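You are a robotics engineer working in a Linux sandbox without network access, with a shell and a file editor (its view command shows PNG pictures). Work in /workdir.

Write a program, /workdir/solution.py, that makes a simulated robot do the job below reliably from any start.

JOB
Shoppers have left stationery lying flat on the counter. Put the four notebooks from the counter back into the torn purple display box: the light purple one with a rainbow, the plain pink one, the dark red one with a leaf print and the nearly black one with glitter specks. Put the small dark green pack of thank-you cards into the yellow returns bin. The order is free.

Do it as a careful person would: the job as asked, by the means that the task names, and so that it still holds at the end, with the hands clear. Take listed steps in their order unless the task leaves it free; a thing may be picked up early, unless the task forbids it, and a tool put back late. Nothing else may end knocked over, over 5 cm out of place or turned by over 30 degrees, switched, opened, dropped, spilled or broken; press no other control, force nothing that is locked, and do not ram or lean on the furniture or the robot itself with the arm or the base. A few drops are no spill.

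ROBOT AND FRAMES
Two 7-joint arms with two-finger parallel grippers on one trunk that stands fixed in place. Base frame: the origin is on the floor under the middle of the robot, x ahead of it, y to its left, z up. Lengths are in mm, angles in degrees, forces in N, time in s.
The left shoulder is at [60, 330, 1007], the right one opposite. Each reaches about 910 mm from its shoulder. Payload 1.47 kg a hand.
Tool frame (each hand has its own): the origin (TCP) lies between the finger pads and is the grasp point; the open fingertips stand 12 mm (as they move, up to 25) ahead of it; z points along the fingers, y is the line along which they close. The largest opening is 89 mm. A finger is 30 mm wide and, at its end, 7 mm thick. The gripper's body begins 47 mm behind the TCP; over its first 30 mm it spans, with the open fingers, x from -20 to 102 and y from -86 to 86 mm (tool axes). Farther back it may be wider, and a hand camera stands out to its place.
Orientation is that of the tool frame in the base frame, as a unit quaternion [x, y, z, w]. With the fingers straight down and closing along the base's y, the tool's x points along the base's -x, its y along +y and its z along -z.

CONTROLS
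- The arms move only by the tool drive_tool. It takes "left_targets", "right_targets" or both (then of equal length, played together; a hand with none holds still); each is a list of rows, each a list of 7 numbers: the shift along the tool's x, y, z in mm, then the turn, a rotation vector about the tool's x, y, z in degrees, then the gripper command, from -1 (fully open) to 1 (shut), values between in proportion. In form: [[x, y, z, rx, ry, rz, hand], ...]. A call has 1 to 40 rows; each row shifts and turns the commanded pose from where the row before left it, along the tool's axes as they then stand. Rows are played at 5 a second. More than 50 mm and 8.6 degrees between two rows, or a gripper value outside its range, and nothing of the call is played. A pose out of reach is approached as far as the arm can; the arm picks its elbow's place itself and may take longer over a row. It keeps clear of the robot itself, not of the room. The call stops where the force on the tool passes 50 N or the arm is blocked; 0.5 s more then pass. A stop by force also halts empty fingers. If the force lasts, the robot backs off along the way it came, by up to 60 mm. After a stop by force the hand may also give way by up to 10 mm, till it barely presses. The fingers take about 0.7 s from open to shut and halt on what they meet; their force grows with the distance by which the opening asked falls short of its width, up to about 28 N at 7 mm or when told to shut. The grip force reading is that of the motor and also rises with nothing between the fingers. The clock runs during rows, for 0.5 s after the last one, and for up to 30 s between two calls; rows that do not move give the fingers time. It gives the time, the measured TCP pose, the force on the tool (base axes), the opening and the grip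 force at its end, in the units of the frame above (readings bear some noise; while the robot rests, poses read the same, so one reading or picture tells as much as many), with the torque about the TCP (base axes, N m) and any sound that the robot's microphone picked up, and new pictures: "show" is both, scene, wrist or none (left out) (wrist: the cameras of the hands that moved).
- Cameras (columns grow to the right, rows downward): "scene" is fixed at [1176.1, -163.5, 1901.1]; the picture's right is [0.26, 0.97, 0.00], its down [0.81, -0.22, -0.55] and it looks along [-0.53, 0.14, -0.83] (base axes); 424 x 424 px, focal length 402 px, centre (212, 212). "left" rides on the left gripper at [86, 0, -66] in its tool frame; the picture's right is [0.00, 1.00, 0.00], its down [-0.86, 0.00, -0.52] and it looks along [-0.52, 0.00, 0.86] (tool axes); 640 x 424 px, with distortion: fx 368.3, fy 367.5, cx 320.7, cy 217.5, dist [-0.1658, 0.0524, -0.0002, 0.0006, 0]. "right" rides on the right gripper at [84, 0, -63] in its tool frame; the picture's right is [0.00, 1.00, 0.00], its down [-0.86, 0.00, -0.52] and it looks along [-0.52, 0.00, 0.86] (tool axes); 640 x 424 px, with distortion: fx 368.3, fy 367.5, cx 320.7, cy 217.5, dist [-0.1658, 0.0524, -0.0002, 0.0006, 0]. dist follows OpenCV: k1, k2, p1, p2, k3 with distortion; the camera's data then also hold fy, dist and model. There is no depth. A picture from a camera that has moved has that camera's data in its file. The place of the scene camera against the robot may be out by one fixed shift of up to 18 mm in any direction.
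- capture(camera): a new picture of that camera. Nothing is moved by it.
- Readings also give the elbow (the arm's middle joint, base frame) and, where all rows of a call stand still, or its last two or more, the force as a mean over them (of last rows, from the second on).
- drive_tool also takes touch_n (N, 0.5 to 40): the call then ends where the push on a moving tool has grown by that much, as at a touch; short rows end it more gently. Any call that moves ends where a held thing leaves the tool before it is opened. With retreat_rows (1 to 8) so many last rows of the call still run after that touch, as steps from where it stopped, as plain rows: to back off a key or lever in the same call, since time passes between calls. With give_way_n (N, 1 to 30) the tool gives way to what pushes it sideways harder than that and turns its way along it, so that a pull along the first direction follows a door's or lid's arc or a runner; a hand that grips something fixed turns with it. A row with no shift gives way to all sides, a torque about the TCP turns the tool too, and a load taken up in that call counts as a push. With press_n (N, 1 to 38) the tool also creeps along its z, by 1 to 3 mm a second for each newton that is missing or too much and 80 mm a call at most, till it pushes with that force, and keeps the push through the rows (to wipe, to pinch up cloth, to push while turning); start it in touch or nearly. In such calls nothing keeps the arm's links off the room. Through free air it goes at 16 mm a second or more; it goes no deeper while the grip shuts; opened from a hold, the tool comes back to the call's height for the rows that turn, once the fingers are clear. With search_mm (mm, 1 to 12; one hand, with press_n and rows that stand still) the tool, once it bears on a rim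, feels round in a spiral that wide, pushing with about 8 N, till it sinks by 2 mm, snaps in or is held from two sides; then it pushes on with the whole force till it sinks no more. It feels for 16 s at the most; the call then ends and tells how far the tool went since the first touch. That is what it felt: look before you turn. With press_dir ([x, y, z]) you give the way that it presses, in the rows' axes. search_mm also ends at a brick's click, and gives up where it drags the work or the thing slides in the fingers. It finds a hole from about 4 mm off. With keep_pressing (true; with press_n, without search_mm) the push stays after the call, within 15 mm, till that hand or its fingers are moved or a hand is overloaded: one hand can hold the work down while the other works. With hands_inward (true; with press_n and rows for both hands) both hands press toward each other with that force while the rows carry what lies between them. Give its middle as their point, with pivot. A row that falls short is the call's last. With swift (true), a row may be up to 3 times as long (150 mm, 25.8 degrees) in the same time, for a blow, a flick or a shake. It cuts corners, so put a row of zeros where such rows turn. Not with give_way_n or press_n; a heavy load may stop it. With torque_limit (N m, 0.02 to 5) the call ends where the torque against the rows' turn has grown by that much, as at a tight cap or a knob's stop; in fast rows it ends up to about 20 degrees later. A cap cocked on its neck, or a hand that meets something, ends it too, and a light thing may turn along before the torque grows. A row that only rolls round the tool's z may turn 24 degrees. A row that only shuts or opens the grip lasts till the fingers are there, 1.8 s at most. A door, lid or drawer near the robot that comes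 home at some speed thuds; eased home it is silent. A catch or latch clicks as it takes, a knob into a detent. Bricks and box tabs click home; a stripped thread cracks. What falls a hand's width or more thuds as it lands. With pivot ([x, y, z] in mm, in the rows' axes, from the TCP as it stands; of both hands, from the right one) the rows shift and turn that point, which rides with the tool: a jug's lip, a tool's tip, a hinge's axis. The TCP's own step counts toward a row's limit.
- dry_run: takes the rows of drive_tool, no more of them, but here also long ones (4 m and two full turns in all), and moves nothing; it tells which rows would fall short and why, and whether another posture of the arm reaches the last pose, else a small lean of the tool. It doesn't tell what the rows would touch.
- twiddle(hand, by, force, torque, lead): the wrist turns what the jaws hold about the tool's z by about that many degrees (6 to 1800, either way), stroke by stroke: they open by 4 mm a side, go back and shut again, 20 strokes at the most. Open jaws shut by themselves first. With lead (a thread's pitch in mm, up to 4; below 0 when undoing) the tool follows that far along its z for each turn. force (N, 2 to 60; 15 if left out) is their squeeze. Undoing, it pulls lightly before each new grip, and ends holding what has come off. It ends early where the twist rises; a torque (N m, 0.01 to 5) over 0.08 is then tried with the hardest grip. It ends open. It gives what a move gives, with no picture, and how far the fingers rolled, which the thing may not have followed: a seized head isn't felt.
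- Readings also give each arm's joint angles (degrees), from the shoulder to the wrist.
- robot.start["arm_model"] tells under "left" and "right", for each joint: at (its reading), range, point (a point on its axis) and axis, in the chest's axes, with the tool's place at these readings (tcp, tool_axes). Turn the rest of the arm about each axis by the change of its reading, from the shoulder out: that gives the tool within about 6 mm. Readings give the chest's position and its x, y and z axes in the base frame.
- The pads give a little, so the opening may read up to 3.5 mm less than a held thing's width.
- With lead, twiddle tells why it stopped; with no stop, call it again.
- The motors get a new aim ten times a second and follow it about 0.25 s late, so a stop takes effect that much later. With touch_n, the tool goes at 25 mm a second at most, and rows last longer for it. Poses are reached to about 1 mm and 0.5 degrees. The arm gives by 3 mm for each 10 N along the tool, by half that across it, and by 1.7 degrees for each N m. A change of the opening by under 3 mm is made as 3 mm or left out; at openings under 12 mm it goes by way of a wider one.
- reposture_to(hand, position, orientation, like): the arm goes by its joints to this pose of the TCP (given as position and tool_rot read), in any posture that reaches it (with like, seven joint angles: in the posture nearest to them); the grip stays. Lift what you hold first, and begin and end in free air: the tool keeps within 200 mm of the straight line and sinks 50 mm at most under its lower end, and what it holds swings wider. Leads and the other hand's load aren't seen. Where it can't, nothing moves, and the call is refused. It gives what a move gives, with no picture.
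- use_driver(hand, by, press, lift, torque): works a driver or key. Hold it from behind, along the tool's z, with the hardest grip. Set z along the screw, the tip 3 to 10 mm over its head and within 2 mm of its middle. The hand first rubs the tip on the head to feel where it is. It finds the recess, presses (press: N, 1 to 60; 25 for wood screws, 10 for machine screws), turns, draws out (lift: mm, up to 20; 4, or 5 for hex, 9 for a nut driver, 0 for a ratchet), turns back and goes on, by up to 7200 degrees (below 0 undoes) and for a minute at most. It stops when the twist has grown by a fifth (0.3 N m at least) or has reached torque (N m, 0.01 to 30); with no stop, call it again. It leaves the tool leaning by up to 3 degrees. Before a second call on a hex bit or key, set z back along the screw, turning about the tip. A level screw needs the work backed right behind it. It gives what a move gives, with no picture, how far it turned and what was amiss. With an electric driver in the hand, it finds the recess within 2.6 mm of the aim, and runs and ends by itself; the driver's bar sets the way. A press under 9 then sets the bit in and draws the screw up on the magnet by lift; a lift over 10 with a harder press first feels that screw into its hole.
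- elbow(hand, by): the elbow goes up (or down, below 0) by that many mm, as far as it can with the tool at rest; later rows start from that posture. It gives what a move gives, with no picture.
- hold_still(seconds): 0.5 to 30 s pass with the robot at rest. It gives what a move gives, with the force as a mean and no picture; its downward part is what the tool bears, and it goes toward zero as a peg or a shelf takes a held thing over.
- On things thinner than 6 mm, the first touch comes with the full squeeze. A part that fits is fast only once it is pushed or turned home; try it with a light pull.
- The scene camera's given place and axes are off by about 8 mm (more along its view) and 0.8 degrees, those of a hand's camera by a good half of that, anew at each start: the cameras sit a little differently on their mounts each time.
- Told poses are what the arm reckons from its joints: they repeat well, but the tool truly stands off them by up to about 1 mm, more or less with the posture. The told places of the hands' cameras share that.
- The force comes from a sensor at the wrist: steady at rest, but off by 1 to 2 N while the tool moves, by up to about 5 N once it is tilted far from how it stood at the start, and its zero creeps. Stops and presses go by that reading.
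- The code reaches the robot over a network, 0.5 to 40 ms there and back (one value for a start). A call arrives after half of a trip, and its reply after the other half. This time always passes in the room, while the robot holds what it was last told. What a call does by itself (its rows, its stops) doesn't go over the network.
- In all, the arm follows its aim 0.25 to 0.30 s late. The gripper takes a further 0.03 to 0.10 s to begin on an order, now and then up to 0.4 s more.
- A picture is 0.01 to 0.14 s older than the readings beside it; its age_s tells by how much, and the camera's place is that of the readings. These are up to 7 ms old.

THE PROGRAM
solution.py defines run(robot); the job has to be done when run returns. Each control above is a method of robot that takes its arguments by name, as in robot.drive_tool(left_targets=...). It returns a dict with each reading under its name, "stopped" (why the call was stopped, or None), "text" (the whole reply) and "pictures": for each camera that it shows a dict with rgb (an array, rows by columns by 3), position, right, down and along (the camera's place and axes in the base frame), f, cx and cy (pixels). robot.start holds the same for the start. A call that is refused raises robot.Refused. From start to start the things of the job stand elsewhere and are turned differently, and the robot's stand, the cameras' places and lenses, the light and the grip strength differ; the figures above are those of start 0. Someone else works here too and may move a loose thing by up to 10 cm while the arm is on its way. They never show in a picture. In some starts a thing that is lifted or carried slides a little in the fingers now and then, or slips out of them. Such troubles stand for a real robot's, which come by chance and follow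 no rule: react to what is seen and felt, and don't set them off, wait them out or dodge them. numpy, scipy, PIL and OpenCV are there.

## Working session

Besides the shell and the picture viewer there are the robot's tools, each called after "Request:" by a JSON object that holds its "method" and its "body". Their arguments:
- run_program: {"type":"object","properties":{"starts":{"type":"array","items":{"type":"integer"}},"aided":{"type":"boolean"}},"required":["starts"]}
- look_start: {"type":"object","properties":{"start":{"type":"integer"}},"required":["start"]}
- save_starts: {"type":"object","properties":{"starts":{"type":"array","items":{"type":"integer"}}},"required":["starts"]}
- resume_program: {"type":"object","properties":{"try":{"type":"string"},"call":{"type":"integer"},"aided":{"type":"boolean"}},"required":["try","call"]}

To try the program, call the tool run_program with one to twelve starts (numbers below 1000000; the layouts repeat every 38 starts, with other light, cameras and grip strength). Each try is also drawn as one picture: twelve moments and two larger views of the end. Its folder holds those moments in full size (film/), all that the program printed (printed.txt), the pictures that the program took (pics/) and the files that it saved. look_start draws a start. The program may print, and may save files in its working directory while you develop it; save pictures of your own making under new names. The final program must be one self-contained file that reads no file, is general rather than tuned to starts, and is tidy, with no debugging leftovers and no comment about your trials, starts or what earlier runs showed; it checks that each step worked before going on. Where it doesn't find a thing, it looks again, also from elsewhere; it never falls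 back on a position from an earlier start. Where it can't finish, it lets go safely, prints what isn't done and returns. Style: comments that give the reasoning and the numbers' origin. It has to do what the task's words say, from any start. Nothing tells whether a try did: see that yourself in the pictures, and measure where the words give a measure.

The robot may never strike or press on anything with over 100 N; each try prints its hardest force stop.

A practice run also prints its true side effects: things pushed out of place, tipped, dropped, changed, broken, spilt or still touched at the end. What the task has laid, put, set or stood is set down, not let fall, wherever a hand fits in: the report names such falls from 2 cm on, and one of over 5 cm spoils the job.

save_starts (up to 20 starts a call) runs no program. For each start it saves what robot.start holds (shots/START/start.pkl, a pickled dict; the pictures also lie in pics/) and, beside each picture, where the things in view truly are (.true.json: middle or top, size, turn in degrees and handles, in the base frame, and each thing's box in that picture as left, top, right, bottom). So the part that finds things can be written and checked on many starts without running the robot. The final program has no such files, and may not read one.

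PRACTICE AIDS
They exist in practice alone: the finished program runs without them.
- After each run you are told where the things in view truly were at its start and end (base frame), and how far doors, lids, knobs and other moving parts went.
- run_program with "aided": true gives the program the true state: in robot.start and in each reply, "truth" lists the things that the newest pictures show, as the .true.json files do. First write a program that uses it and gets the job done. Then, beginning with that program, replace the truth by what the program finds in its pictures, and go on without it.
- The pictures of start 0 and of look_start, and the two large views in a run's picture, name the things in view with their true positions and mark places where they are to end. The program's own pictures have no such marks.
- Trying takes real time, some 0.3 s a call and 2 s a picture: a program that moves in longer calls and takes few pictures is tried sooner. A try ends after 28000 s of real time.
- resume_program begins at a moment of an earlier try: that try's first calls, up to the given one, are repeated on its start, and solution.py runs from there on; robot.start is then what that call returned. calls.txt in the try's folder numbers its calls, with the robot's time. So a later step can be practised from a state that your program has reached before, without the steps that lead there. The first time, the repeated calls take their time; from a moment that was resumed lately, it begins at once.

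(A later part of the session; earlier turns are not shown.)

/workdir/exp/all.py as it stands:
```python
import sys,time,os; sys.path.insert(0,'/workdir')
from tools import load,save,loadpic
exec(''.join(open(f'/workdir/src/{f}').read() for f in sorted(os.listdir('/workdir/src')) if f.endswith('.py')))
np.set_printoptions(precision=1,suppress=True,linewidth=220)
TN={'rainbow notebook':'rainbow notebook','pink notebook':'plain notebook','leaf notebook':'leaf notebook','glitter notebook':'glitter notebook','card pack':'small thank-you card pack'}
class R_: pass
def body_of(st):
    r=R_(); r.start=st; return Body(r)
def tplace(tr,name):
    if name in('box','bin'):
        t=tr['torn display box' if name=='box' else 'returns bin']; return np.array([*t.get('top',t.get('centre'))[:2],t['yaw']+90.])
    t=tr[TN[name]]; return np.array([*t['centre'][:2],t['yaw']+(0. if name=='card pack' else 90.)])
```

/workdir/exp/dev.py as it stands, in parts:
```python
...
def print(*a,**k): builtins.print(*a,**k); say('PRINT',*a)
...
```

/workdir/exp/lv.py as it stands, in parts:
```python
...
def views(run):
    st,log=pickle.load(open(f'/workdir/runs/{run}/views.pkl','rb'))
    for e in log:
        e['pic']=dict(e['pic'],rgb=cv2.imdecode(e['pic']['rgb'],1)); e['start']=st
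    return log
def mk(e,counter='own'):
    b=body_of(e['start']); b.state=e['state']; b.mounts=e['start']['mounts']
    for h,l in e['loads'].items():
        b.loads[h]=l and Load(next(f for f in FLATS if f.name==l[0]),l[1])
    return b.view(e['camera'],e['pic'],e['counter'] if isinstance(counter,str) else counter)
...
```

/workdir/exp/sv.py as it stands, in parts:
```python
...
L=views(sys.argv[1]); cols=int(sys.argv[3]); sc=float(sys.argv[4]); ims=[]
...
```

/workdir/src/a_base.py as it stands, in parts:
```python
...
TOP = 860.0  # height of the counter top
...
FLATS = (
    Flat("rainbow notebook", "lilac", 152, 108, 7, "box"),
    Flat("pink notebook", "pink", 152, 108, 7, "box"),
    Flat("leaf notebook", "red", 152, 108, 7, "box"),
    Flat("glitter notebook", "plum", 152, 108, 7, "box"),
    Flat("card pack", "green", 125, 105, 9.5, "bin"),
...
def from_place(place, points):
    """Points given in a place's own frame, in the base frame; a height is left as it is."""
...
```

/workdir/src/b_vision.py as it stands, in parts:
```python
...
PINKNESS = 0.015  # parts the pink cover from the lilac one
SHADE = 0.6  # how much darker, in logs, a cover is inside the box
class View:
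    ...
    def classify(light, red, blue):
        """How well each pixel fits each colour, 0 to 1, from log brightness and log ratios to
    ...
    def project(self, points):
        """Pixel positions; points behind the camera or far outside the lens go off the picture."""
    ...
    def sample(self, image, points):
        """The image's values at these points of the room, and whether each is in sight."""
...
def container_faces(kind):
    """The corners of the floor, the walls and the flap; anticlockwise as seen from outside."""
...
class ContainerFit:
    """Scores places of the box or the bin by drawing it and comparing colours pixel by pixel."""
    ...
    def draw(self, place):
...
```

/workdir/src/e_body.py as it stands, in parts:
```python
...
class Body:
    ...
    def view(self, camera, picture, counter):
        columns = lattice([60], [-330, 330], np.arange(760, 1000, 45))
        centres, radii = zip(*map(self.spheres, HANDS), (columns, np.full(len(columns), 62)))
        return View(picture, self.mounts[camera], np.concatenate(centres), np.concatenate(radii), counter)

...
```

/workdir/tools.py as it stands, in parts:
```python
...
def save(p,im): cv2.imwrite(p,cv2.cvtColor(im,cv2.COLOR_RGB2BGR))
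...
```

```bash
cd /workdir && cat src/h_job.py; cat exp/dev.py; cat sm.py; cat build.sh
```

```text
# --------------------------------------------------------------------------------------- job

TOUCH_N, PRESS_N = 3.0, 7.0  # a fingertip grips a cover about twice as well as the counter does
LANE_SPOTS = (-150, -400, -650, -900, -1150)  # along the counter, one camera view apart


class Job:
    """What is known of the counter, and the steps that tidy it."""

    def __init__(self, robot):
        self.robot, self.body = robot, Body(robot)
        self.shoulders = {hand: arm.shoulder for hand, arm in self.body.arms.items()}
        self.counter = None
        self.homes = {}  # the places of the box and the bin
        self.places = {}  # of the things on the counter, where last seen
        self.edge_seen = None  # the thing last seen in one picture with the counter's edge
        self.feet = {1: FIRST_FOOT, -1: FIRST_FOOT}  # free from here on, at the box's two side walls
        self.done = set()
        self.plans = {}  # kept while the room stays the same
        self.last_pinch = None
        self.shunned = []  # places on the edge that no arm could get to after all
        self.lifted = set()  # what has been in a hand, and so may be in its container

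    def left(self):
        return [flat for flat in FLATS if flat not in self.done]

    # ---- looking

    def furnish(self, without=None, corner_known=True):
        """Tells the body what is in the room. What isn't found yet is allowed for generously."""
        room = [solid(self.counter, *piece) for piece in FURNITURE]
        for kind, place in self.homes.items():
            room += container_solids(kind, place)
        for flat, place in self.places.items():  # these matter where they overhang
            if flat != without:
                room.append(solid(place, *np.outer((flat.length, flat.width), (-0.5, 0.5)), (TOP - 4, TOP)))
        if len(self.homes) < 2:
            room.append(solid(self.counter, (150, 760), (-2000, 0), (TOP, TOP + BOX_BACK + 15)))
        if not corner_known:
            room += [solid(self.counter, (0, 310), (-2000, 2000), (0, TOP)),
                     solid(self.counter, (310, 800), (-2000, 2000), (0, 1700))]
        self.body.room = room

    def snap(self, camera):
        return self.body.view(camera, self.robot.capture(camera=camera)["pictures"][camera], self.counter)

    def look(self, point, distance, aside=None):
        """A view of a point from a hand's camera; with aside, from well away from that view. A
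        loaded hand looks for itself, or it would have to be parked high up with its load."""
        body, point = self.body, np.array([*point[:2], TOP])
        shapes = ({hand: body.shape(hand) for hand in HANDS if body.loads[hand]}
                  or dict.fromkeys(HANDS, hand_shape(OPEN)))
        moves = [move for hand, shape in shapes.items()
                 for move in look_moves(hand, self.shoulders[hand], shape, point, distance)
                 if aside is None or np.linalg.norm(move.steps[0][0] + move.steps[0][1] @ CAMERA - aside.eye) > 130]
        hand = body.begin(moves).hand
        if body.loads[hand] is None:
            body.grip(hand, OPEN)
        return self.snap(hand)

    def hulls(self, but=None):
        return [hull for kind, place in self.homes.items() if kind != but
                for hull in container_hulls(kind, place)]

    def find_counter(self):
        """The hands start over the counter; tipped where they are, their cameras see its edge."""
        body = self.body
        views = [body.view("scene", body.state["pictures"]["scene"], None)]
        own = {hand: [body.view(hand, body.state["pictures"][hand], None)] for hand in HANDS}
        for tip in (24, 14, -50):
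            for hand in HANDS:
                position, rotation = body.pose(hand)
                with contextlib.suppress(Trouble):
                    body.glide(hand, [(position - (2 * max(tip, 0), 0, 0), turn((0, 1, 0), tip) @ rotation)])
                own[hand].append(self.snap(hand))
                shift = find_mount(own[hand], *body.pose(hand))
                body.mounts[hand] = body.mounts[hand] + shift
                for view in own[hand]:
                    view.eye = view.eye + shift @ view.basis
            views[1:] = own["left"] + own["right"]
            front = find_front(views[1:])
            if front is not None:
                break
        else:
            raise Trouble("the counter is not to be seen")
        # The left end is trusted only when seen from nearly above.
        spot = max(into_place(front, view.eye)[1] for view in views[1:])
        for _ in range(4):
            corner = find_corner(views[1:], front)
            spot = spot + 200 if corner is None else into_place(front, corner)[1] - 130
            self.counter = combine(front, (0, spot + 130, 0))
            self.furnish(corner_known=corner is not None)
            views.append(self.look(from_place(front, (130, spot)), 420))
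            corner = find_corner(views[-1:], front)
            if corner is not None:
                self.counter = corner
                return views
        raise Trouble("the counter's end is not to be seen")

    def find_home(self, kind, views=(), aside=None):
        """Finds the box or the bin, and measures it in a close view."""
        near = self.homes.get(kind)
        if near is None:
            near = find_container(views, kind, self.counter)
        view = aside
        for spot in (None, None, *LANE_SPOTS):
            if near is not None:
                view = self.look(near, 400, aside=view)
                near = find_container([view.without(self.hulls(kind))], kind, self.counter, near)
                if near is not None:
                    self.homes[kind] = near
                    self.furnish()
                    return view
            wide = self.snap("scene") if spot is None else self.look(from_place(self.counter, (300, spot)), 480)
            near = find_container([wide], kind, self.counter)
        raise Trouble(f"the {kind} is not to be seen")

    def spot(self, flat, view, near):
        """Finds a thing in a view, and the counter's edge beside it: measured in one picture, the
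        overhang is free of the camera's own error."""
        view = view.without(self.hulls())
        found = find_flat([view], flat, self.counter, near)
        if found is None:
            return False
        self.places[flat], self.edge_seen = found, None
        shift = front_edge(view, self.counter, found) if view.on_hand else None
        if shift is not None:
            self.counter, self.edge_seen = combine(self.counter, (shift, 0, 0)), flat
        self.furnish(flat)
        return True

    def glance(self, views):
        """Keeps up with the things that show in views taken for another purpose."""
        views = [view.without(self.hulls()) for view in views]
        for flat in self.left():
            found = find_flat(views, flat, self.counter)
            if found is not None:
                self.places[flat] = found

    def find(self, flat):
        """Gets a close view of a thing: where it was, from two sides, then all along the counter."""
        view = None
        for spot in (None, None, *LANE_SPOTS, None):
            near = self.places.get(flat)
            for _ in range(2 if near is not None else 0):
                view = self.look(near, 300, aside=view)
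                if self.spot(flat, view, near):
                    return
            self.places.pop(flat, None)
            with contextlib.suppress(Trouble):
                self.glance([self.snap("scene") if spot is None
                             else self.look(from_place(self.counter, (170, spot)), 460)])
        raise Trouble(f"the {flat.name} is not to be seen on the counter")

    # ---- planning

    def deliveries(self, hand, load):
        home = self.homes[load.flat.home]
        if load.flat.home == "bin":
            return lay_moves(hand, load, home)
        return stand_moves(hand, self.shoulders[hand], load, home, self.feet)

    def carriers(self, flat):
        """The hands that can put a thing where it belongs, each with its ways to begin that."""
        def ways(hand, slack):
            found = []
            for move in sorted(self.deliveries(hand, Load(flat, PINCH_DEPTH[flat.home][1])),
                               key=lambda m: m.cost):
                if not found or move.cost < min(cost for cost, _ in found) + 100:
                    found += self.body.entries(move, slack)
            return found

        if flat.home not in self.plans:
            found = {hand: ways(hand, 3) for hand in HANDS}
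            if not any(found.values()):
                found = {hand: ways(hand, 0) for hand in HANDS}
            self.plans[flat.home] = {hand: found[hand] for hand in HANDS if found[hand]}
        return self.plans[flat.home]

    def pinches(self, flat, place):
        if any(np.hypot(*(place - bad)[:2]) < 45 and abs(wrap(place - bad, 180)[2]) < 12
               for bad in self.shunned):
            return []
        return [replace(move, onward=ways) for hand, ways in self.carriers(flat).items()
                for move in pinch_moves(hand, flat, self.counter, place)]

    def station_cost(self, flat, place):
        """The cost of pinching at this place on the edge, with room to spare for a stroke's error,
        and of putting the thing away from there."""
        key = flat.home, *np.round(place)
        if key not in self.plans:
            self.plans[key] = min((cost for move in self.pinches(flat, place)
                                   for cost, _ in self.body.entries(move, 7)), default=np.inf)
        return self.plans[key]

    def way_to_edge(self, flat):
        """The cheapest way to slide a thing to where it can be pinched: (cost, lane, goal)."""
        fixed = [(np.array([417.0, -735, 0]), (155, 150)), (np.array([450.0, -980, 0]), (100, 75)),
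                 (np.array([517.0, -190, 0]), (85, 157))]  # price checker, printer, tray
        box, bin_ = (relative(self.counter, self.homes[kind]) for kind in ("box", "bin"))
        fixed += [(box, (BOX_X, BOX_Y)), (bin_, (BIN_X, BIN_Y)),
                  (combine(box, (-FLAP_REACH / 2, 0, 0)), (FLAP_REACH / 2, BOX_GAP))]
        loose = [(relative(self.counter, place), (f.length / 2, f.width / 2))
                 for f, place in self.places.items() if f != flat]
        lane = Lane(flat, relative(self.counter, self.places[flat]), fixed, loose,
                    into_place(self.counter, list(self.shoulders.values()))[:, :2])
        options = []
        for y, slant in lattice(np.arange(-1200.0, -50, 30), np.arange(-60, 61, 15)):
            x = pinch_inset(flat, slant, PINCH_DEPTH[flat.home][1], 0.75 * most_aside(flat, slant))
            if x > 17:  # or it would be about to tip over the edge
                goal = np.array([x, y, slant - flat.pinch_yaw])
                options.append((lane.costs[lane.node(goal)] + 2 * abs(slant), goal))
        best = np.inf, lane, None
        least = min((cost for ways in self.carriers(flat).values() for cost, _ in ways), default=np.inf)
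        for cost, goal in sorted(options, key=lambda option: option[0]):
            if cost + least + 200 >= best[0]:  # no station costs less
                break
            cost += self.station_cost(flat, goal)
            if cost < best[0]:
                best = cost, lane, goal
        return best

    # ---- handling

    def slide(self, flat):
        """One stroke of the way to the edge."""
        body = self.body
        _, lane, goal = self.way_to_edge(flat)
        if goal is None:
            raise Trouble(f"there is no place to pinch the {flat.name}")
        start, ends = lane.start, []
        for end, left in lane.strokes(goal)[::-1]:
            step = abs(end - start)
            # The last bit, out over the edge, is a short stroke of its own, measured anew.
            blind = end[0] < min(48, start[0] - 3) and (np.hypot(*step[:2]) > 170 or step[2] > 35)
            if step[2] < 95 and not blind and (not ends or left > ends[-1][1] + 25 + 15 * len(ends)):
                ends.append((end, left))
        move = body.begin(
            replace(move, cost=move.cost + 1.5 * left + 100 * (left > 0), detail=end)
            for end, left in ends for hand in HANDS
            for move in stroke_moves(hand, self.shoulders[hand], flat, self.counter, start, end))
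        hand, end, planned = move.hand, move.detail, self.places[flat]
        body.grip(hand, OPEN)

        # It may have been moved while the arm was on its way.
        if not self.spot(flat, self.snap(hand), planned):
            return self.find(flat)
        start = relative(self.counter, self.places[flat])
        start[2] = lane.start[2] + wrap(start[2] - lane.start[2], 180)
        if np.hypot(*(start - lane.start)[:2]) > 25 or abs(start[2] - lane.start[2]) > 8:
            return None
        if end[0] < min(40, start[0] - 3) and self.edge_seen != flat:
            end = np.array([min(40, start[0]), *end[1:]])
        moves = stroke_moves(hand, self.shoulders[hand], flat, self.counter, start, end)
        move = min(moves, key=lambda m: np.linalg.norm(m.steps[1][0] - move.steps[1][0])
                   + 100 * np.linalg.norm(m.steps[1][1] - move.steps[1][1]), default=None)
        if move is None or not body.entries(move, -6, here=True):
            return None

        _, above, first, *way, lifted, back = move.steps
        body.glide(hand, [above])
        touched = body.glide(hand, [(first[0] - UP * 10, first[1])], (4, 5), touch_n=TOUCH_N)
        offset = body.pose(hand)[0][2] - first[0][2]
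        if touched and -5 < offset < 8:  # lower, the fingers have missed it and are on the counter
            way = circling([(p + UP * offset, r) for p, r, _ in (first, *way)], circles(start, end))
            body.glide(hand, way[1:], (12, 3.5), press_n=PRESS_N, press_dir=(first[1].T @ -UP).tolist())
            self.places[flat] = combine(self.counter, end)
            body.glide(hand, [lifted], (12, 5))
            body.glide(hand, [back])
        else:
            body.glide(hand, [above, move.steps[0]])
        if not self.spot(flat, self.snap(hand), self.places[flat]):
            self.find(flat)
        return None

    def ways_to_pinch(self, flat):
        return self.pinches(flat, relative(self.counter, self.places[flat]))

    def pinch(self, flat):
        """Takes an overhanging thing by its faces and lifts it; returns the move that did it."""
        body = self.body
        try:
            move = self.last_pinch = body.begin(self.ways_to_pinch(flat))
        except NoWay:
            self.shunned.append(relative(self.counter, self.places[flat]))
            raise
        hand, (load, grasp) = move.hand, move.detail
        _, before, (_, rotation, _), _, *lift = move.steps
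        ahead = rotation[:, 2]
        body.grip(hand, PINCH_GAP)
        # From here the view is too flat to measure in, but it shows whether the thing has moved.
        seen = find_flat([self.snap(hand).without(self.hulls())], flat, self.counter, self.places[flat])
        if seen is not None and np.hypot(*(seen - self.places[flat])[:2]) > 22:
            self.places[flat] = seen
            raise Trouble(f"the {flat.name} has been moved")
        body.glide(hand, [before])
        if body.glide(hand, [(grasp, rotation)], (8, 5), touch_n=TOUCH_N + 1):
            short = (grasp - body.pose(hand)[0]) @ ahead + 5
            if load.depth - short < PINCH_DEPTH[flat.home][0] - 6:
                raise Trouble(f"the fingers met something short of the {flat.name}")
            load, grasp = Load(flat, load.depth - short), grasp - ahead * short
            body.glide(hand, [(grasp, rotation)])
        body.grip(hand, 0)
        body.loads[hand] = load
        self.edge_seen = None
        body.check_load(hand)
        self.lifted.add(flat)
        body.glide(hand, [(grasp + UP * 20, rotation)], (8, 5))
        body.glide(hand, lift, (20, 5))
        return move

    def over_counter(self, points):
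        """A clearance that keeps a load over the counter and low, in case it slips."""
        x, y, z = into_place(self.counter, points).T
        return np.minimum.reduce([x + 5, -y, TOP + 330 - z])

    def set_down(self, hand, pose):
        """Lowers the load from just above this pose till it bears."""
        if not self.body.glide(hand, [(pose[0] - UP * 14, pose[1])], (3, 5), touch_n=2.0):
            if not self.body.glide(hand, [(pose[0] - UP * 34, pose[1])], (3, 5), touch_n=2.0):
                raise Trouble("the load found nothing to stand on")

    def let_go(self, hand, gap):
        flat = self.body.loads[hand].flat
        self.body.loads[hand] = None
        self.places.pop(flat, None)
        self.body.grip(hand, gap)

    def stand(self, hand):
        body = self.body
        move = body.begin(self.deliveries(hand, body.loads[hand]), self.over_counter)
        *way, foot, lifted, away = move.steps
        body.glide(hand, way, (20, 5))
        self.set_down(hand, foot)
        self.let_go(hand, RELEASE_GAP)
        side, stood = move.detail
        self.feet[side] = stood + NEXT_FOOT
        body.glide(hand, [lifted], (6, 5))
        body.glide(hand, [away])

    def lay(self, hand):
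        body, load = self.body, self.body.loads[hand]
        move = body.begin(self.deliveries(hand, load), self.over_counter)
        *way, foot = move.steps
        body.glide(hand, way, (20, 5))
        self.set_down(hand, foot)
        ways = body.rank(release_moves(hand, body.pose(hand), load, *move.detail), 3, here=True, slack=-6)
        out = next((way for _, way, _ in ways if body.can_run(way)), None)
        self.let_go(hand, out.detail if out else RELEASE_GAP)
        if out is None:
            position, rotation = body.pose(hand)
            body.glide(hand, [(position - rotation[:, 2] * 28, rotation), way[0]], (6, 3))
        else:
            body.glide(hand, out.steps[1:], (6, 3))

    def put_back(self, pinch):
        """Lays a load down where it was picked up, by the same way backward."""
        body, hand = self.body, pinch.hand
        body.begin([replace(pinch, steps=pinch.steps[:2:-1], onward=None)], self.over_counter)
        above, before, (_, rotation, _), *lift = pinch.steps
        body.glide(hand, lift[::-1], (20, 5))
        body.glide(hand, [(pinch.detail[1], rotation)], (3, 5), touch_n=2.0)
        self.let_go(hand, PINCH_GAP)
        body.glide(hand, [before, above])

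    def deliver(self, pinch):
        """Takes the pinched thing to its container, which is measured anew after any mishap."""
        body, hand, flat = self.body, pinch.hand, pinch.detail[0].flat
        for attempt in range(4):
            try:
                if attempt:
                    self.find_home(flat.home)
                    self.furnish(flat)
                return (self.stand if flat.home == "box" else self.lay)(hand)
            except (Trouble, self.robot.Refused) as trouble:
                if body.loads[hand] is None:
                    raise
                print(f"{flat.name}: {trouble}")
                body.back_off(hand)
                if body.loads[hand] is None:
                    raise
        raise Trouble(f"there is no way into the {flat.home}")

    def is_home(self, flat):
        """Looks into the container, if need be from two sides."""
        view = None
        for _ in range(2):
            view = self.find_home(flat.home, aside=view)
            if shows_inside(view, flat, self.homes[flat.home]):
                self.done.add(flat)
                self.places.pop(flat, None)
                break
        self.glance([view])
        return flat in self.done

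    def put_away(self, flat):
        self.furnish(flat)
        self.plans = {}
        for _ in range(14):
            if self.body.rank(self.ways_to_pinch(flat)):
                if self.edge_seen == flat:
                    break
                self.find(flat)
                if self.body.rank(self.ways_to_pinch(flat)):
                    break
            self.slide(flat)
        else:
            raise Trouble("it would not come to the edge")
        self.deliver(self.pinch(flat))
        if not self.is_home(flat):
            raise Trouble(f"it does not show in the {flat.home}")

    def survey(self):
        views = self.find_counter()
        self.furnish()
        views += [self.find_home(kind, views) for kind in ("box", "bin")]
        self.glance(views)
        for flat in FLATS:
            if flat not in self.places:
                with contextlib.suppress(Trouble):
                    self.find(flat)

    def work(self):
        failures = dict.fromkeys(FLATS, 0)
        while todo := [flat for flat in FLATS if flat not in self.done and failures[flat] < 5]:
            self.furnish()
            self.plans = {}
            flat = min(todo, key=lambda f: 1000 * failures[f] + (
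                min(self.way_to_edge(f)[0], 9000) + 600 * (f.home == "bin") if f in self.places else 9999))
            try:
                if flat in self.lifted and self.is_home(flat):
                    continue
                if flat not in self.places or failures[flat]:
                    self.find(flat)
                self.lifted.discard(flat)
                self.put_away(flat)
            except (Trouble, self.robot.Refused) as trouble:
                print(f"{flat.name}: {trouble}")
                failures[flat] += 1
                self.recover()

    def recover(self):
        """Gets both hands empty and clear of everything."""
        body = self.body
        for hand in HANDS:
            with contextlib.suppress(Trouble, self.robot.Refused):
                if body.loads[hand] is not None:
                    self.put_back(self.last_pinch)
            with contextlib.suppress(Trouble, self.robot.Refused):
                if body.loads[hand] is not None:  # as a last resort, straight down from where it is
                    position, rotation = body.pose(hand)
                    body.glide(hand, [(position - UP * 400, rotation)], (8, 5), touch_n=2.0)
            body.loads[hand] = None
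            if body.asked[hand] < RELEASE_GAP:
                body.grip(hand, PINCH_GAP)
            body.back_off(hand)


def run(robot):
    job = Job(robot)
    try:
        job.survey()
        job.work()
    except (Trouble, robot.Refused) as trouble:
        print(trouble)
    for hand in HANDS:
        with contextlib.suppress(Trouble, robot.Refused):
            job.body.park(hand)
    for flat in FLATS:
        if flat not in job.done:
            print(f"Not done: the {flat.name} is not in the {flat.home}.")


# ======== development hooks (not part of the final program) ========
import pickle, time
np.set_printoptions(precision=1, suppress=True, linewidth=220)
TN={'rainbow notebook':'rainbow notebook','pink notebook':'plain notebook','leaf notebook':'leaf notebook','glitter notebook':'glitter notebook','card pack':'small thank-you card pack','box':'torn display box','bin':'returns bin'}
DEV={'truth':{}, 'log':[], 'job':None, 't0':time.time()}
OUT=[]
def say(*a): OUT.append(a and ' '.join(['[%.0f|%.0f]'%(DEV['job'].body.state['clock'] if DEV['job'] else 0,time.time()-DEV['t0']),*map(str,a)])); open('log.txt','a').write(OUT[-1]+'\n')
def say0(*a): print('[%.0f|%.0f]'%(DEV['job'].body.state['clock'] if DEV['job'] else 0,time.time()-DEV['t0']),*a,flush=True)
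def tplace(name):
    t=DEV['truth'].get(TN[name])
    if t is None: return None
    return combine(np.array([*t.get('top',t.get('centre'))[:2],t['yaw']+(0. if name=='card pack' else 90.)]),(1.5,-2,2) if name=='box' else (0,0,0))
class Spy:
    def __init__(s,r): s.r=r; s.start=r.start; s.Refused=r.Refused; s.note(r.start); s.n=0
    def note(s,rep):
        if rep.get('pictures'): DEV['truth']={k:t for k,t in DEV['truth'].items() if k in (TN['box'],TN['bin']) or (rep.get('truth') and not DEV.get('moved'))}
        for t in rep.get('truth',[]) or []: DEV['truth'][t['name']]=t
    def __getattr__(s,k):
        f=getattr(s.r,k)
        def g(**a):
            s.n+=1; t=DEV['job'].body.state['clock'] if DEV['job'] else 0
            try: rep=f(**a)
            except s.Refused as e: say('REFUSED',k,e); raise
            if 'press_n' in a: DEV['moved']=True
            s.note(rep)
            if k=='reposture_to':
                d=np.array(rep[a['hand']+'_joint angles'])-a['like']
                if abs(d).max()>14: say('  hop deviates',a['hand'],np.array(a['like']),d,'%.1fs'%(rep['clock']-t))
            if k=='dry_run' and any('short' in x and rep[x] for x in rep): say('  dry_run:',rep['text'][:300].replace('\n',' '))
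            if rep.get('stopped') and 'as much as was asked' not in rep['stopped']: say('  STOP',k,rep['stopped'])
            for line in rep.get('text','').split('\n'):
                if 'sound' in line or 'hear' in line: say('  SOUND',line)
            return rep
        return g
_view=Body.view
def view(self,camera,picture,counter):
    v=_view(self,camera,picture,counter); v.index=len(DEV['log'])
    DEV['log'].append(dict(pic=picture,camera=camera,state={k:x for k,x in self.state.items() if k not in('pictures','text','truth')},loads={h:l and (l.flat.name,l.depth) for h,l in self.loads.items()},counter=counter,truth=dict(DEV['truth']),homes=dict(DEV['job'].homes),done=[f.name for f in DEV['job'].done]))
    return v
Body.view=view
def err(p,t,period): return 'NONE' if p is None else (f'{p}' if t is None else f'err {np.array([*(p-t)[:2],wrap(p[2]-t[2],period)])}')
_ff=find_flat
def find_flat(views,flat,counter,near=None,**k):
    p=_ff(views,flat,counter,near,**k); t=tplace(flat.name)
    o=DEV['job'].places.get(flat)
    if p is not None and o is not None and np.hypot(*(p-o)[:2])>22: say('  MOVED',flat.name,[v.index for v in views],(p-o)[:2],round(wrap(p[2]-o[2],180)))
    if near is not None or p is not None: say('  see',flat.name,[v.index for v in views],err(p,t,180),'' if p is None else relative(counter,p))
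    if USE_TRUTH and t is not None and (p is not None or near is not None): return t
    return p
_fc=find_container
def find_container(views,kind,counter,near=None):
    p=_fc(views,kind,counter,near); t=tplace(kind)
    if p is not None and kind in DEV['job'].homes and np.hypot(*(p-DEV['job'].homes[kind])[:2])>9: say('  MOVED',kind,p-DEV['job'].homes[kind])
    say('  see',kind,[v.index for v in views],err(p,t,360 if kind=='box' else 180))
    return t if USE_TRUTH and t is not None else p
_si=shows_inside
def shows_inside(v,f,h):
    r=_si(v,f,h); say('  inside',f.name,v.index,r); return r
_fe=front_edge
def front_edge(*a):
    r=_fe(*a); say('  edge',r); return r
def wrap_method(cls,name,show=lambda s,a,r:''):
    f=getattr(cls,name)
    def g(self,*a,**k):
        if name!='begin': say(name,*[getattr(x,'name',x) for x in a if isinstance(x,(str,Flat))],'call',self.robot.n)
        r=f(self,*a,**k); t=show(self,a,r)
        if t: say(' ',name,'->',t)
        return r
    setattr(cls,name,g)
for n in ('find','find_home','slide','pinch','stand','lay','put_away','recover','put_back','is_home'): wrap_method(Job,n)
wrap_method(Job,'find_counter',lambda s,a,r:f'{s.counter} mounts {s.body.mounts["left"]} {s.body.mounts["right"]}')
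wrap_method(Body,'begin',lambda s,a,r:f"{r.hand} cost {r.cost:.0f} q {s.joints(r.hand)} {'' if r.detail is None else r.detail if not isinstance(r.detail[0],Load) else (r.detail[0].depth,round(r.detail[0].aside))}")
_glide=Body.glide
_travel=Body.travel
def travel(self,hand,goal,within=None):
    r=_travel(self,hand,goal,within)
    if not r: say('  REFUSED no route',hand,self.joints(hand),goal)
    return r
Body.travel=travel
def glide(self,hand,poses,pace=(35,7),**o):
    r=_glide(self,hand,poses,pace,**o)
    if o: say('  glide',list(o)[0],'touched' if r else '','off',self.pose(hand)[0]-poses[-1][0],'F',self.state[hand+'_force'],'gap',self.gap(hand))
    return r
Body.glide=glide
_init=Job.__init__
def init(self,robot): _init(self,robot); DEV['job']=self
Job.__init__=init
import builtins
def print(*a,**k): builtins.print(*a,**k); say('PRINT',*a)
_run=run
def run(robot):
    try: _run(Spy(robot))
    finally:
        say('end')
        for e in DEV['log']: e['pic']=dict(e['pic'],rgb=cv2.imencode('.png',e['pic']['rgb'])[1])
        pickle.dump(({k:v for k,v in robot.start.items() if k!='pictures'}|{'mounts':DEV['job'].body.mounts},DEV['log']),open('views.pkl','wb'))
# sm.py run-prefix: anomalies of the tries
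import sys,glob,re
for d in sorted(glob.glob(f'/workdir/runs/{sys.argv[1]}*')):
    try: L=open(d+'/log.txt').read().split('\n')
    except OSError: continue
    n=lambda k:sum(bool(re.match(r'\[\S+\] '+k+' ',l)) for l in L)
    print(d.split('/')[-1],L[-2],'slides',n('slide'),'finds',n('find'),'pinches',n('pinch'),'homes',n('is_home'),'ok',sum('inside' in l and 'True' in l for l in L))
    last=None;k=0
    for l in L:
        if re.search('PRINT|STOP|REFUSED|SOUND|dry_run|False|MOVED|see (box|bin).*NONE|put_back|deviates',l):
            if 'STOP' in l and 'left the tool' in l and len(sys.argv)<3: continue
            t=l.split('] ',1)[1][:40]
            if t!=last and k<14: print('    ',l[:150]); k+=1
            last=t
#!/bin/bash
# build.sh final | dev | truth | survey
cd /workdir
cat src/*.py > solution.py
case $1 in
 dev) cat exp/dev.py >> solution.py; echo "USE_TRUTH=False" >> solution.py;;
 truth) cat exp/dev.py >> solution.py; echo "USE_TRUTH=True" >> solution.py;;
 survey) cat exp/dev.py >> solution.py; printf "USE_TRUTH=False\nJob.work=lambda s:None\n" >> solution.py;;
esac
python3 -c "import ast;ast.parse(open('solution.py').read())"
```

```bash
cd /workdir && cat exp/mock.py; cat exp/lv.py; cat ed.py; ls runs | tail -30; ls shots | tr '\n' ' '
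```

```text
# kinematic mock: exercises the planning logic without pictures or physics
exec(open('/workdir/exp/all.py').read())
import traceback
rng=np.random.default_rng(0)
class Refused(Exception): pass
class Mock:
    Refused=Refused
    def __init__(s,n):
        st,tr=load(n); s.start=st; s.st=dict(st); s.tr=tr
        s.arms={h:Arm(st['arm_model'][h],st['chest position']) for h in HANDS}
        s.pl={f:tplace(tr,f.name) for f in FLATS}; s.homes={k:tplace(tr,k) for k in('box','bin')}
        box=s.homes['box']; yaw=np.round(wrap(box[2],180)/45)*45; rev=abs(wrap(box[2]-yaw))>90
        off={4:(321,152),12:(310,180),26:(333,190),2:(283,243),16:(286,228),28:(305,224),32:(289,230),33:(297,140)}.get(n%38,(346,220))
        s.C=combine((box[0],box[1],yaw),(-off[0],off[1],0)); s.held=None; s.clock=0; s.calls=0; s.min=[]
    def put(s,h,q):
        p,R=s.arms[h].pose(q); s.st=dict(s.st); s.st[h+'_joint angles']=np.array(q); s.st[h+'_position']=p[0]; s.st[h+'_tool_rot']=Rotation.from_matrix(R[0]).as_quat(); s.st['stopped']=None; s.st['clock']=s.clock; s.calls+=1
        return s.st
    def reposture_to(s,hand,position,orientation,like):
        s.clock+=1.8; return s.put(hand,like)
    def dry_run(s,**k): return {}
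    def hold_still(s,seconds): return dict(s.st,stopped=None)
    def capture(s,camera): return {'pictures':{camera:camera}}
    def drive_tool(s,left_targets=None,right_targets=None,touch_n=None,press_n=None,press_dir=None):
        h='left' if left_targets else 'right'; rows=left_targets or right_targets; a=s.arms[h]
        q=np.array([s.st[h+'_joint angles']],float); p,R=(x[0] for x in a.pose(q)); p0,R0=p,R; stop=None; s.clock+=0.5
        for r in rows:
            assert np.linalg.norm(r[:3])<=50 and np.linalg.norm(r[3:6])<=8.6
            p=p+R@r[:3]; R=R@Rotation.from_rotvec(r[3:6],degrees=True).as_matrix(); s.clock+=0.25
            gap=44.4*(1-r[6])
            if touch_n and (R@r[:3])[2]<-1:
                L=job.body.loads[h]
                low=(p+R[:,2]*L.ahead)[2]-864 if L else (p+R[:,2]*fingertip(gap))[2]-867-TIP_HALF*np.hypot(*R[:2,2])
                if low<0: p=p-UP*low; stop='touch'
            q,e=a.solve(q,p,R,8)
            if e[0]>3 or np.minimum(q-a.low,a.high-q).min()<4: print('   MOCK falls short',e,q); break
            if stop: break
        if press_n:
            f=min(s.pl,key=lambda f:np.hypot(*(s.pl[f][:2]-p0[:2]))); d=bearing((R@R0.T)[:,0])
            t0=p0+R0[:,2]*fingertip(gap); t1=p+R[:,2]*fingertip(gap); d*=0.98
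            s.pl[f]=np.array([*(t1[:2]+(turn(UP,d)@(np.r_[s.pl[f][:2],0]-t0))[:2]),s.pl[f][2]+d])+rng.normal(0,1.5,3)
        if gap<1 and s.held is None and s.st[h+'_finger_gap']>20:
            s.held=min(s.pl,key=lambda f:np.hypot(*(s.pl[f][:2]-p[:2]))); s.pl.pop(s.held)
        if gap>12: s.held=None
        s.put(h,q[0]); s.st[h+'_finger_gap']=max(gap,s.held.thick if s.held else 0); s.st['stopped']=stop
        return s.st
class V:
    on_hand=True; basis=np.eye(3)
    def without(s,h): return s
def find_mount(*s): return np.zeros(3)
def view(self,cam,pic,counter):
    v=V(); h=pic if pic in HANDS else 'left'; p,R=self.pose(h); v.eye=p+R@CAMERA; return v
Body.view=view
def find_front(v): return combine(M.C,(0,-300,0))
def find_corner(v,f): return M.C
def front_edge(*a): return 0.
def find_flat(v,flat,c,near=None): return M.pl[flat]+rng.normal(0,(2,2,.5)) if flat in M.pl else None
def shows_inside(*a): return True
def find_container(v,kind,c,near=None): return M.homes[kind]+rng.normal(0,(2,2,.7))
VERB=os.environ.get('V'); stats={}
def wm(cls,name):
    f=getattr(cls,name)
    def g(self,*a,**k):
        stats[name]=stats.get(name,0)+1
        if VERB and name!='begin': print('%.0f'%M.clock,name,[(x.name,relative(M.C,M.pl[x]) if x in M.pl else None) for x in a if isinstance(x,Flat)])
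        r=f(self,*a,**k)
        if VERB and name=='begin': print('    ',r.hand,'cost %.0f'%r.cost,self.joints(r.hand), r.detail if r.detail is not None and not isinstance(r.detail[0],Load) else '')
        return r
    setattr(cls,name,g)
for n in ('find','slide','pinch','stand','lay','recover'): wm(Job,n)
wm(Body,'begin')
_r=Body.route
def r_(s,hand,goal,growth,within):
    t=time.time(); r=_r(s,hand,goal,growth,within); stats['route_t']=round(stats.get('route_t',0)+time.time()-t,1)
    if r is None: stats['noroute']=stats.get('noroute',0)+1
    if VERB and (r is None or len(r)>1): print('       route',hand,s.joints(hand),'->',goal,growth,r and len(r),'%.1fs'%(time.time()-t))
    return r
Body.route=r_
_c=Body.can_run
def c_(s,m):
    r=_c(s,m)
    if not r: stats['cannot']=stats.get('cannot',0)+1; VERB and print('       cannot run')
    return r
Body.can_run=c_
_i=Job.__init__
def i_(s,r):
    global job; job=s; _i(s,r)
Job.__init__=i_
for n in [int(a) for a in sys.argv[1:]]:
    M=Mock(n); M.start=dict(M.start,pictures={h:h for h in HANDS+("scene",)}); stats.clear(); t=time.time()
    try: run(M)
    except Exception: traceback.print_exc()
    print(n,'done',len(job.done),stats,'clock %.0f calls %d cpu %.0f'%(M.clock,M.calls,time.time()-t),flush=True)
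# load views of a run: L=views(run); v=mk(L,i)
exec(open('/workdir/exp/all.py').read())
import pickle
def views(run):
    st,log=pickle.load(open(f'/workdir/runs/{run}/views.pkl','rb'))
    for e in log:
        e['pic']=dict(e['pic'],rgb=cv2.imdecode(e['pic']['rgb'],1)); e['start']=st
    return log
def mk(e,counter='own'):
    b=body_of(e['start']); b.state=e['state']; b.mounts=e['start']['mounts']
    for h,l in e['loads'].items():
        b.loads[h]=l and Load(next(f for f in FLATS if f.name==l[0]),l[1])
    return b.view(e['camera'],e['pic'],e['counter'] if isinstance(counter,str) else counter)
def tp(e,name):
    n={'box':'torn display box','bin':'returns bin'}.get(name) or TN[name]
    t=e['truth'].get(n)
    return None if t is None else combine(np.array([*t.get('top',t.get('centre'))[:2],t['yaw']+(0. if name=='card pack' else 90.)]),(1.5,-2,2) if name=='box' else (0,0,0))
def overlay(v,kind,place,im=None,col=(255,0,0),sc=2):
    if im is None: im=cv2.resize(v.cam['rgb'],None,fx=sc,fy=sc,interpolation=cv2.INTER_CUBIC)
    for f in container_faces(kind):
        for a,b in zip(f,np.roll(f,-1,0)):
            for uv in v.project(from_place(place,np.linspace(a,b,25))): cv2.circle(im,np.round((uv+.5)*sc-.5).astype(int),1,col,-1)
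    return im
# tiny exact-replace helper: from ed import rep
def rep(path,old,new,count=1):
    path=path if '/' in path else '/workdir/src/'+next(f for f in __import__('os').listdir('/workdir/src') if f.startswith(path+'_'))
    s=open(path).read()
    assert s.count(old)>=1,('missing',path,old[:80])
    assert count==0 or s.count(old)==count,('ambiguous',path,old[:80],s.count(old))
    open(path,'w').write(s.replace(old,new))
def between(path,start,end,new):
    path=path if '/' in path else '/workdir/src/'+next(f for f in __import__('os').listdir('/workdir/src') if f.startswith(path+'_'))
    s=open(path).read(); assert s.count(start)==1,(start,s.count(start)); i=s.index(start); j=len(s) if end is None else s.index(end,i+1)
    open(path,'w').write(s[:i]+new+s[j:])
002_start1
004_start9
005_start9
006_start9
007_start0
007_start1
007_start3
008_start9
009_start9
010_start9
011_start9
012_start9
013_start0
013_start1
013_start2
013_start4
014_start0
014_start3
015_start1
015_start15
015_start16
015_start2
015_start4
015_start5
016_start5
017_start5
018_start5
019_start5
020_start3
0 1 10 11 12 13 14 15 16 17 18 19 2 20 21 22 23 24 25 26 27 28 29 3 30 31 32 33 34 35 36 37 38 39 4 5 6 7 8 9 
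```

```bash
cd /workdir && cat exp/all.py | head -30; cat exp/sv.py; cat > exp/si.py <<'EOF'
exec(open('/workdir/exp/lv.py').read())
import glob,re
def share(view,flat,home,shade):
    fit = ContainerFit(view, flat.home, 1)
    inside = ndimage.binary_erosion(fit.draw(home) == len(fit.names), iterations=4) & (view.seen > 0)
    red, light, blue = view.logs[inside].T
    colours = view.classify(light + shade * (flat.home == "box"), red - light, blue - light)
    tinted = colours[flat.colour] > 0.5
    if flat.colour in ("lilac", "pink"):
        tinted &= (colours["pinkness"] > PINKNESS) == (flat.colour == "pink")
    pixel = np.linalg.norm(view.eye - (*home[:2], TOP + 50)) / view.cam["f"]
    return tinted.sum() * pixel ** 2 / (flat.length * flat.width)
for d in sorted(glob.glob('/workdir/runs/01[45]*')):
    run=d.split('/')[-1]; L=views(run)
    for l in open(d+'/log.txt'):
        m=re.search(r'inside (\w+ \w+) (\d+) (\w+)',l)
        if not m or 'card' in m[1]: continue
        e=L[int(m[2])]; v=mk(e); home=L[min(int(m[2])+1,len(L)-1)]['homes']['box']
        print(run[4:],m[2],m[1][:4],m[3][0],' '.join(('*' if f.name==m[1] else '+' if f.name in e['done'] else '-')+'%.2f'%share(v,f,home,SHADE) for f in FLATS[:4]))
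EOF
OMP_NUM_THREADS=1 python3 exp/si.py
```

```text
import sys,time,os; sys.path.insert(0,'/workdir')
from tools import load,save,loadpic
exec(''.join(open(f'/workdir/src/{f}').read() for f in sorted(os.listdir('/workdir/src')) if f.endswith('.py')))
np.set_printoptions(precision=1,suppress=True,linewidth=220)
TN={'rainbow notebook':'rainbow notebook','pink notebook':'plain notebook','leaf notebook':'leaf notebook','glitter notebook':'glitter notebook','card pack':'small thank-you card pack'}
class R_: pass
def body_of(st):
    r=R_(); r.start=st; return Body(r)
def tplace(tr,name):
    if name in('box','bin'):
        t=tr['torn display box' if name=='box' else 'returns bin']; return np.array([*t.get('top',t.get('centre'))[:2],t['yaw']+90.])
    t=tr[TN[name]]; return np.array([*t['centre'][:2],t['yaw']+(0. if name=='card pack' else 90.)])
# sv.py run out cols scale idx...
exec(open('/workdir/exp/lv.py').read())
L=views(sys.argv[1]); cols=int(sys.argv[3]); sc=float(sys.argv[4]); ims=[]
for i in map(int,sys.argv[5:]):
    im=cv2.resize(L[i]['pic']['rgb'],None,fx=sc,fy=sc,interpolation=cv2.INTER_AREA); im=cv2.copyMakeBorder(im,0,0,0,int(640*sc+.5)-im.shape[1],0); cv2.putText(im,str(i),(3,16),0,0.6,(255,0,0),2); ims.append(im)
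while len(ims)%cols: ims.append(ims[0]*0)
save(sys.argv[2],np.vstack([np.hstack(ims[i:i+cols]) for i in range(0,len(ims),cols)]))
start0 11 pink T -0.01 *0.69 -0.01 -0.06
start0 17 rain T *0.68 +0.05 -0.02 -0.03
start0 23 leaf T +0.43 +0.31 *0.56 -0.03
start0 29 glit F +0.11 +0.05 +1.01 *0.08
start0 30 glit T +0.13 +0.05 +0.52 *0.11
start3 11 pink T -0.01 *0.63 -0.00 -0.01
start3 17 rain T *0.73 +0.05 -0.00 -0.02
start3 23 leaf T +0.75 +0.08 *0.68 -0.03
start3 36 glit T +0.74 +0.08 +0.19 *0.44
start1 11 glit T -0.00 -0.01 -0.20 *0.17
start1 15 leaf T -0.00 -0.02 *0.84 +0.18
start1 31 rain F *0.02 -0.04 +0.74 +0.34
start1 32 rain F *0.00 -0.03 +0.70 +0.32
start1 39 rain T *0.57 -0.20 +0.65 +0.06
start1 48 pink T +0.60 *0.86 +0.05 +0.12
start15 13 leaf T -0.01 -0.02 *0.62 -0.00
start15 19 rain T *0.51 -0.21 +0.10 -0.02
start15 27 glit T +0.51 -0.21 +0.42 *0.21
start15 31 pink T +0.04 *0.76 +0.24 +0.26
start16 13 leaf T -0.01 -0.02 *0.63 -0.00
start16 19 glit T -0.02 -0.04 +0.68 *0.50
start16 44 rain T *0.71 -0.03 +0.68 +0.08
start16 52 pink T +0.74 *0.74 +0.05 +0.16
start2 11 rain T *0.29 -0.21 -0.02 -0.17
start2 17 leaf T +0.46 -0.12 *0.61 -0.06
start2 23 glit T +0.04 -0.02 +0.79 *0.22
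start2 29 pink T +0.10 *0.73 +0.15 +0.44
start4 13 glit T -0.00 -0.01 -0.19 *0.18
start4 24 rain T *0.55 -0.09 -0.02 +0.04
start4 30 leaf T +0.10 -0.05 *0.64 +0.05
start4 37 pink F +0.11 *0.06 +0.65 +0.05
start4 38 pink F +0.06 *0.03 +0.70 +0.02
start4 43 pink T +0.23 *0.72 +0.03 +0.07
start5 11 leaf T -0.00 -0.01 *0.68 -0.00
start5 15 glit F -0.00 -0.02 +1.09 *0.05
start5 16 glit F -0.00 -0.02 +0.82 *0.08
start5 27 pink T -0.02 *0.75 +0.35 -0.21
start5 34 rain F *0.02 +0.74 +0.33 -0.21
start5 35 rain F *0.02 +0.61 +0.21 -0.35
start5 42 rain F *0.02 +0.76 +0.38 -0.19
start5 43 rain F *0.02 +0.59 +0.23 -0.35
start5 50 rain F *0.02 +0.76 +0.38 -0.19
start5 51 rain F *0.02 +0.59 +0.18 -0.40
start5 58 rain T *0.64 +0.80 +0.09 -0.09
start5 59 glit T +0.64 +0.81 +0.09 *0.09
```

```bash
cd /workdir && cat > exp/si2.py <<'EOF'
exec(open('/workdir/exp/lv.py').read())
ims=[]
for run,i in (('015_start5',11),('015_start5',15),('015_start5',16),('015_start1',11),('015_start4',13),('014_start0',29),('015_start15',13),('015_start15',27)):
    L=views(run); e=L[i]; v=mk(e); home=L[i+1]['homes']['box']
    uv=v.project(from_place(home,container_faces('box')[:-1].reshape(-1,3))); c=uv.mean(0).astype(int)
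    im=cv2.copyMakeBorder(e['pic']['rgb'],200,200,200,200,0)[c[1]+200-170:c[1]+200+170,c[0]+200-190:c[0]+200+190].copy()
    cv2.putText(im,f'{run[4:]} {i}',(3,16),0,0.5,(255,0,0),1); ims.append(im)
save('/workdir/o.png',np.vstack([np.hstack(ims[:4]),np.hstack(ims[4:])]))
EOF
OMP_NUM_THREADS=1 python3 exp/si2.py
```

```text
(no output)
```

View /workdir/o.png

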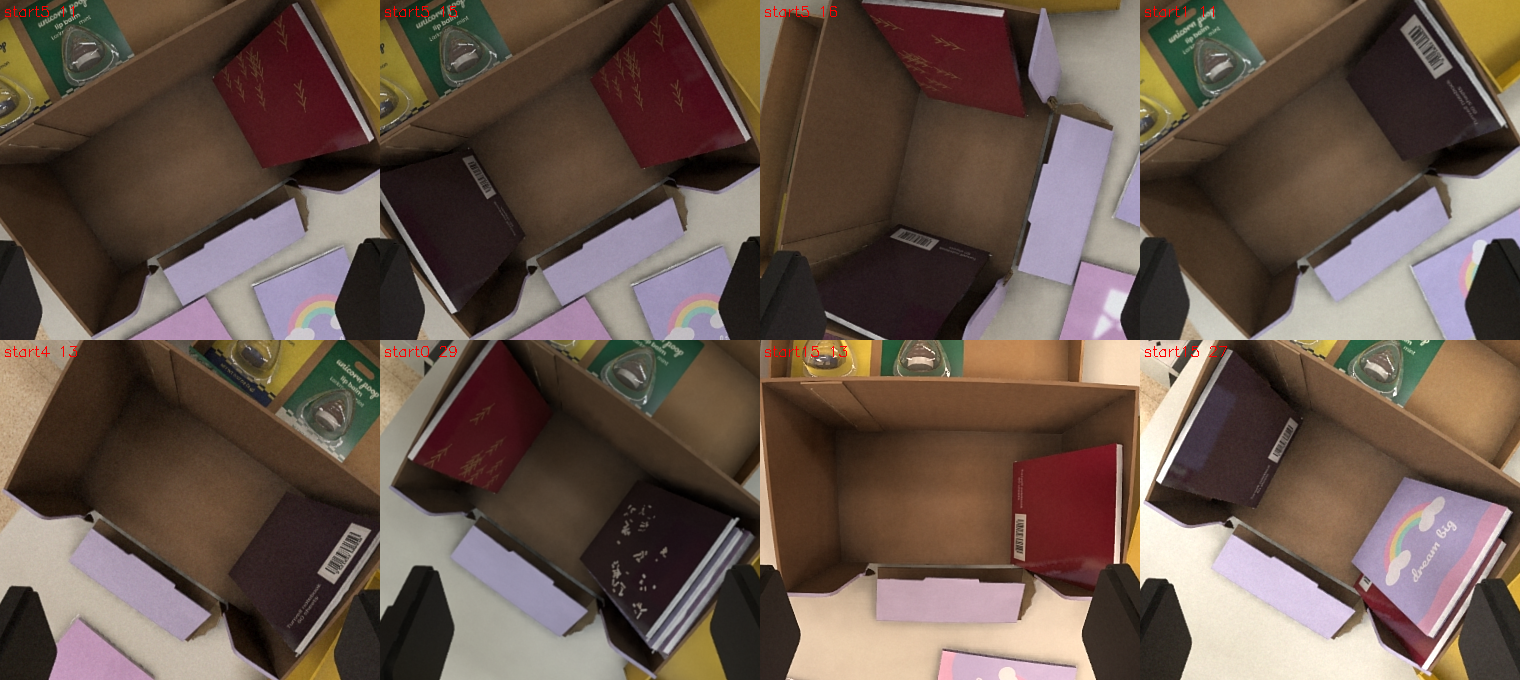

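```bash
cd /workdir && cat > exp/si3.py <<'EOF'
exec(open('/workdir/exp/lv.py').read())
import glob,re
import matplotlib
EOF
python3 -c "import matplotlib" 2>&1 | tail -1; cat > exp/si3.py <<'EOF'
exec(open('/workdir/exp/lv.py').read())
import glob,re
np.set_printoptions(precision=2)
rows={}
for d in sorted(glob.glob('/workdir/runs/01[45]*')):
    run=d.split('/')[-1]; L=views(run); last=None
    for l in open(d+'/log.txt'):
        m=re.search(r'begin -> .* \((-?1), (?:np.float64\()?([\d.]+)',l)
        if m: last=int(m[1]),float(m[2])
        m=re.search(r'inside (\w+ \w+) (\d+) (\w+)',l)
        if not m or 'card' in m[1] or last is None: continue
        e=L[int(m[2])]; v=mk(e); home=L[min(int(m[2])+1,len(L)-1)]['homes']['box']
        side,foot=last; last=None
        pts=np.array([(x,side*(122-foot+t*min(35,foot-10)),TOP+3+t*145) for x in np.linspace(-35,35,10) for t in np.linspace(.15,.85,10)])
        val,seen=v.sample(v.logs,from_place(home,pts)); r,g,b=val[seen>.9].T
        q=lambda a:np.percentile(a,(25,75))
        rows.setdefault(m[1],[]).append(f'{run[4:]:8} {m[3][0]} L{q(g)} r{q(r-g)} b{q(b-g)}')
        pts=np.array([(70,y,TOP+z) for y in np.linspace(-115,115,12) for z in (20,40,60)]+[(x,y,TOP+3) for x in (-50,0,50) for y in(-40,0,40)])
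        val,seen=v.sample(v.logs,from_place(home,pts)); r,g,b=val[seen>.9].T
        if m[1][0]=='l': rows.setdefault('card',[]).append(f'{run[4:]:8}   L{q(g)} r{q(r-g)} b{q(b-g)}')
for k,r in rows.items(): print(k); print('\n'.join(r))
EOF
OMP_NUM_THREADS=1 python3 exp/si3.py
```

```text
ModuleNotFoundError: No module named 'matplotlib'
pink notebook
start0   T L[-0.82 -0.71] r[0.27 0.28] b[0.25 0.25]
start3   T L[-0.59 -0.55] r[0.23 0.24] b[0.28 0.28]
start1   T L[-0.66 -0.57] r[0.24 0.26] b[0.3  0.31]
start15  T L[-0.63 -0.57] r[0.25 0.26] b[0.28 0.3 ]
start16  T L[-0.91 -0.85] r[0.25 0.27] b[0.32 0.33]
start2   T L[-0.77 -0.73] r[0.24 0.25] b[0.3  0.32]
start4   T L[-0.57 -0.5 ] r[0.22 0.23] b[0.28 0.29]
start5   T L[-0.68 -0.62] r[0.25 0.26] b[0.3  0.31]
rainbow notebook
start0   T L[-0.66 -0.59] r[0.09 0.09] b[0.26 0.27]
start3   T L[-0.45 -0.42] r[0.05 0.06] b[0.26 0.27]
start1   T L[-0.59 -0.36] r[0.06 0.1 ] b[0.12 0.3 ]
start15  T L[-0.52 -0.31] r[0.06 0.09] b[0.12 0.27]
start16  T L[-0.61 -0.57] r[0.07 0.09] b[0.28 0.29]
start2   T L[-1.03 -0.67] r[0.08 0.14] b[0.13 0.24]
start4   T L[-0.51 -0.32] r[0.04 0.08] b[0.14 0.25]
start5   T L[-0.87 -0.62] r[0.1  0.12] b[0.29 0.31]
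leaf notebook
start0   T L[-2.   -1.76] r[0.95 1.09] b[0.15 0.24]
start3   T L[-2.   -1.83] r[0.94 1.03] b[0.15 0.23]
start1   T L[-1.95 -1.78] r[1.   1.07] b[0.2  0.25]
start15  T L[-1.92 -1.79] r[1.04 1.16] b[0.18 0.27]
start16  T L[-2.01 -1.87] r[0.87 1.03] b[0.07 0.22]
start2   T L[-2.06 -1.94] r[1.03 1.09] b[0.18 0.23]
start4   T L[-1.83 -1.69] r[0.97 1.12] b[0.15 0.27]
start5   T L[-2.   -1.84] r[1.01 1.15] b[0.19 0.28]
card
start0     L[-1.81 -1.13] r[0.21 0.26] b[-0.18 -0.16]
start3     L[-1.48 -0.95] r[0.19 0.22] b[-0.16 -0.13]
start1     L[-1.59 -1.13] r[0.21 0.23] b[-0.19 -0.16]
start15    L[-1.6  -1.11] r[0.23 0.27] b[-0.23 -0.19]
start16    L[-1.71 -1.48] r[0.25 0.29] b[-0.31 -0.21]
start2     L[-1.93 -1.48] r[0.23 0.28] b[-0.25 -0.2 ]
start4     L[-1.86 -1.24] r[0.24 0.3 ] b[-0.24 -0.18]
start5     L[-1.47 -1.06] r[0.22 0.25] b[-0.21 -0.17]
glitter notebook
start0   F L[-2.05 -1.75] r[0.28 0.35] b[0.02 0.13]
start3   T L[-1.91 -1.59] r[0.14 0.28] b[0.09 0.14]
start1   T L[-1.81 -1.68] r[0.26 0.29] b[0.06 0.12]
start15  T L[-1.73 -1.59] r[0.25 0.3 ] b[0.04 0.08]
start16  T L[-1.64 -1.49] r[0.21 0.27] b[0.09 0.19]
start2   T L[-2.1  -1.75] r[0.26 0.32] b[0.   0.06]
start4   T L[-1.69 -1.62] r[0.27 0.3 ] b[0.07 0.13]
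start5   F L[-1.83 -1.69] r[0.28 0.32] b[0.05 0.1 ]
```

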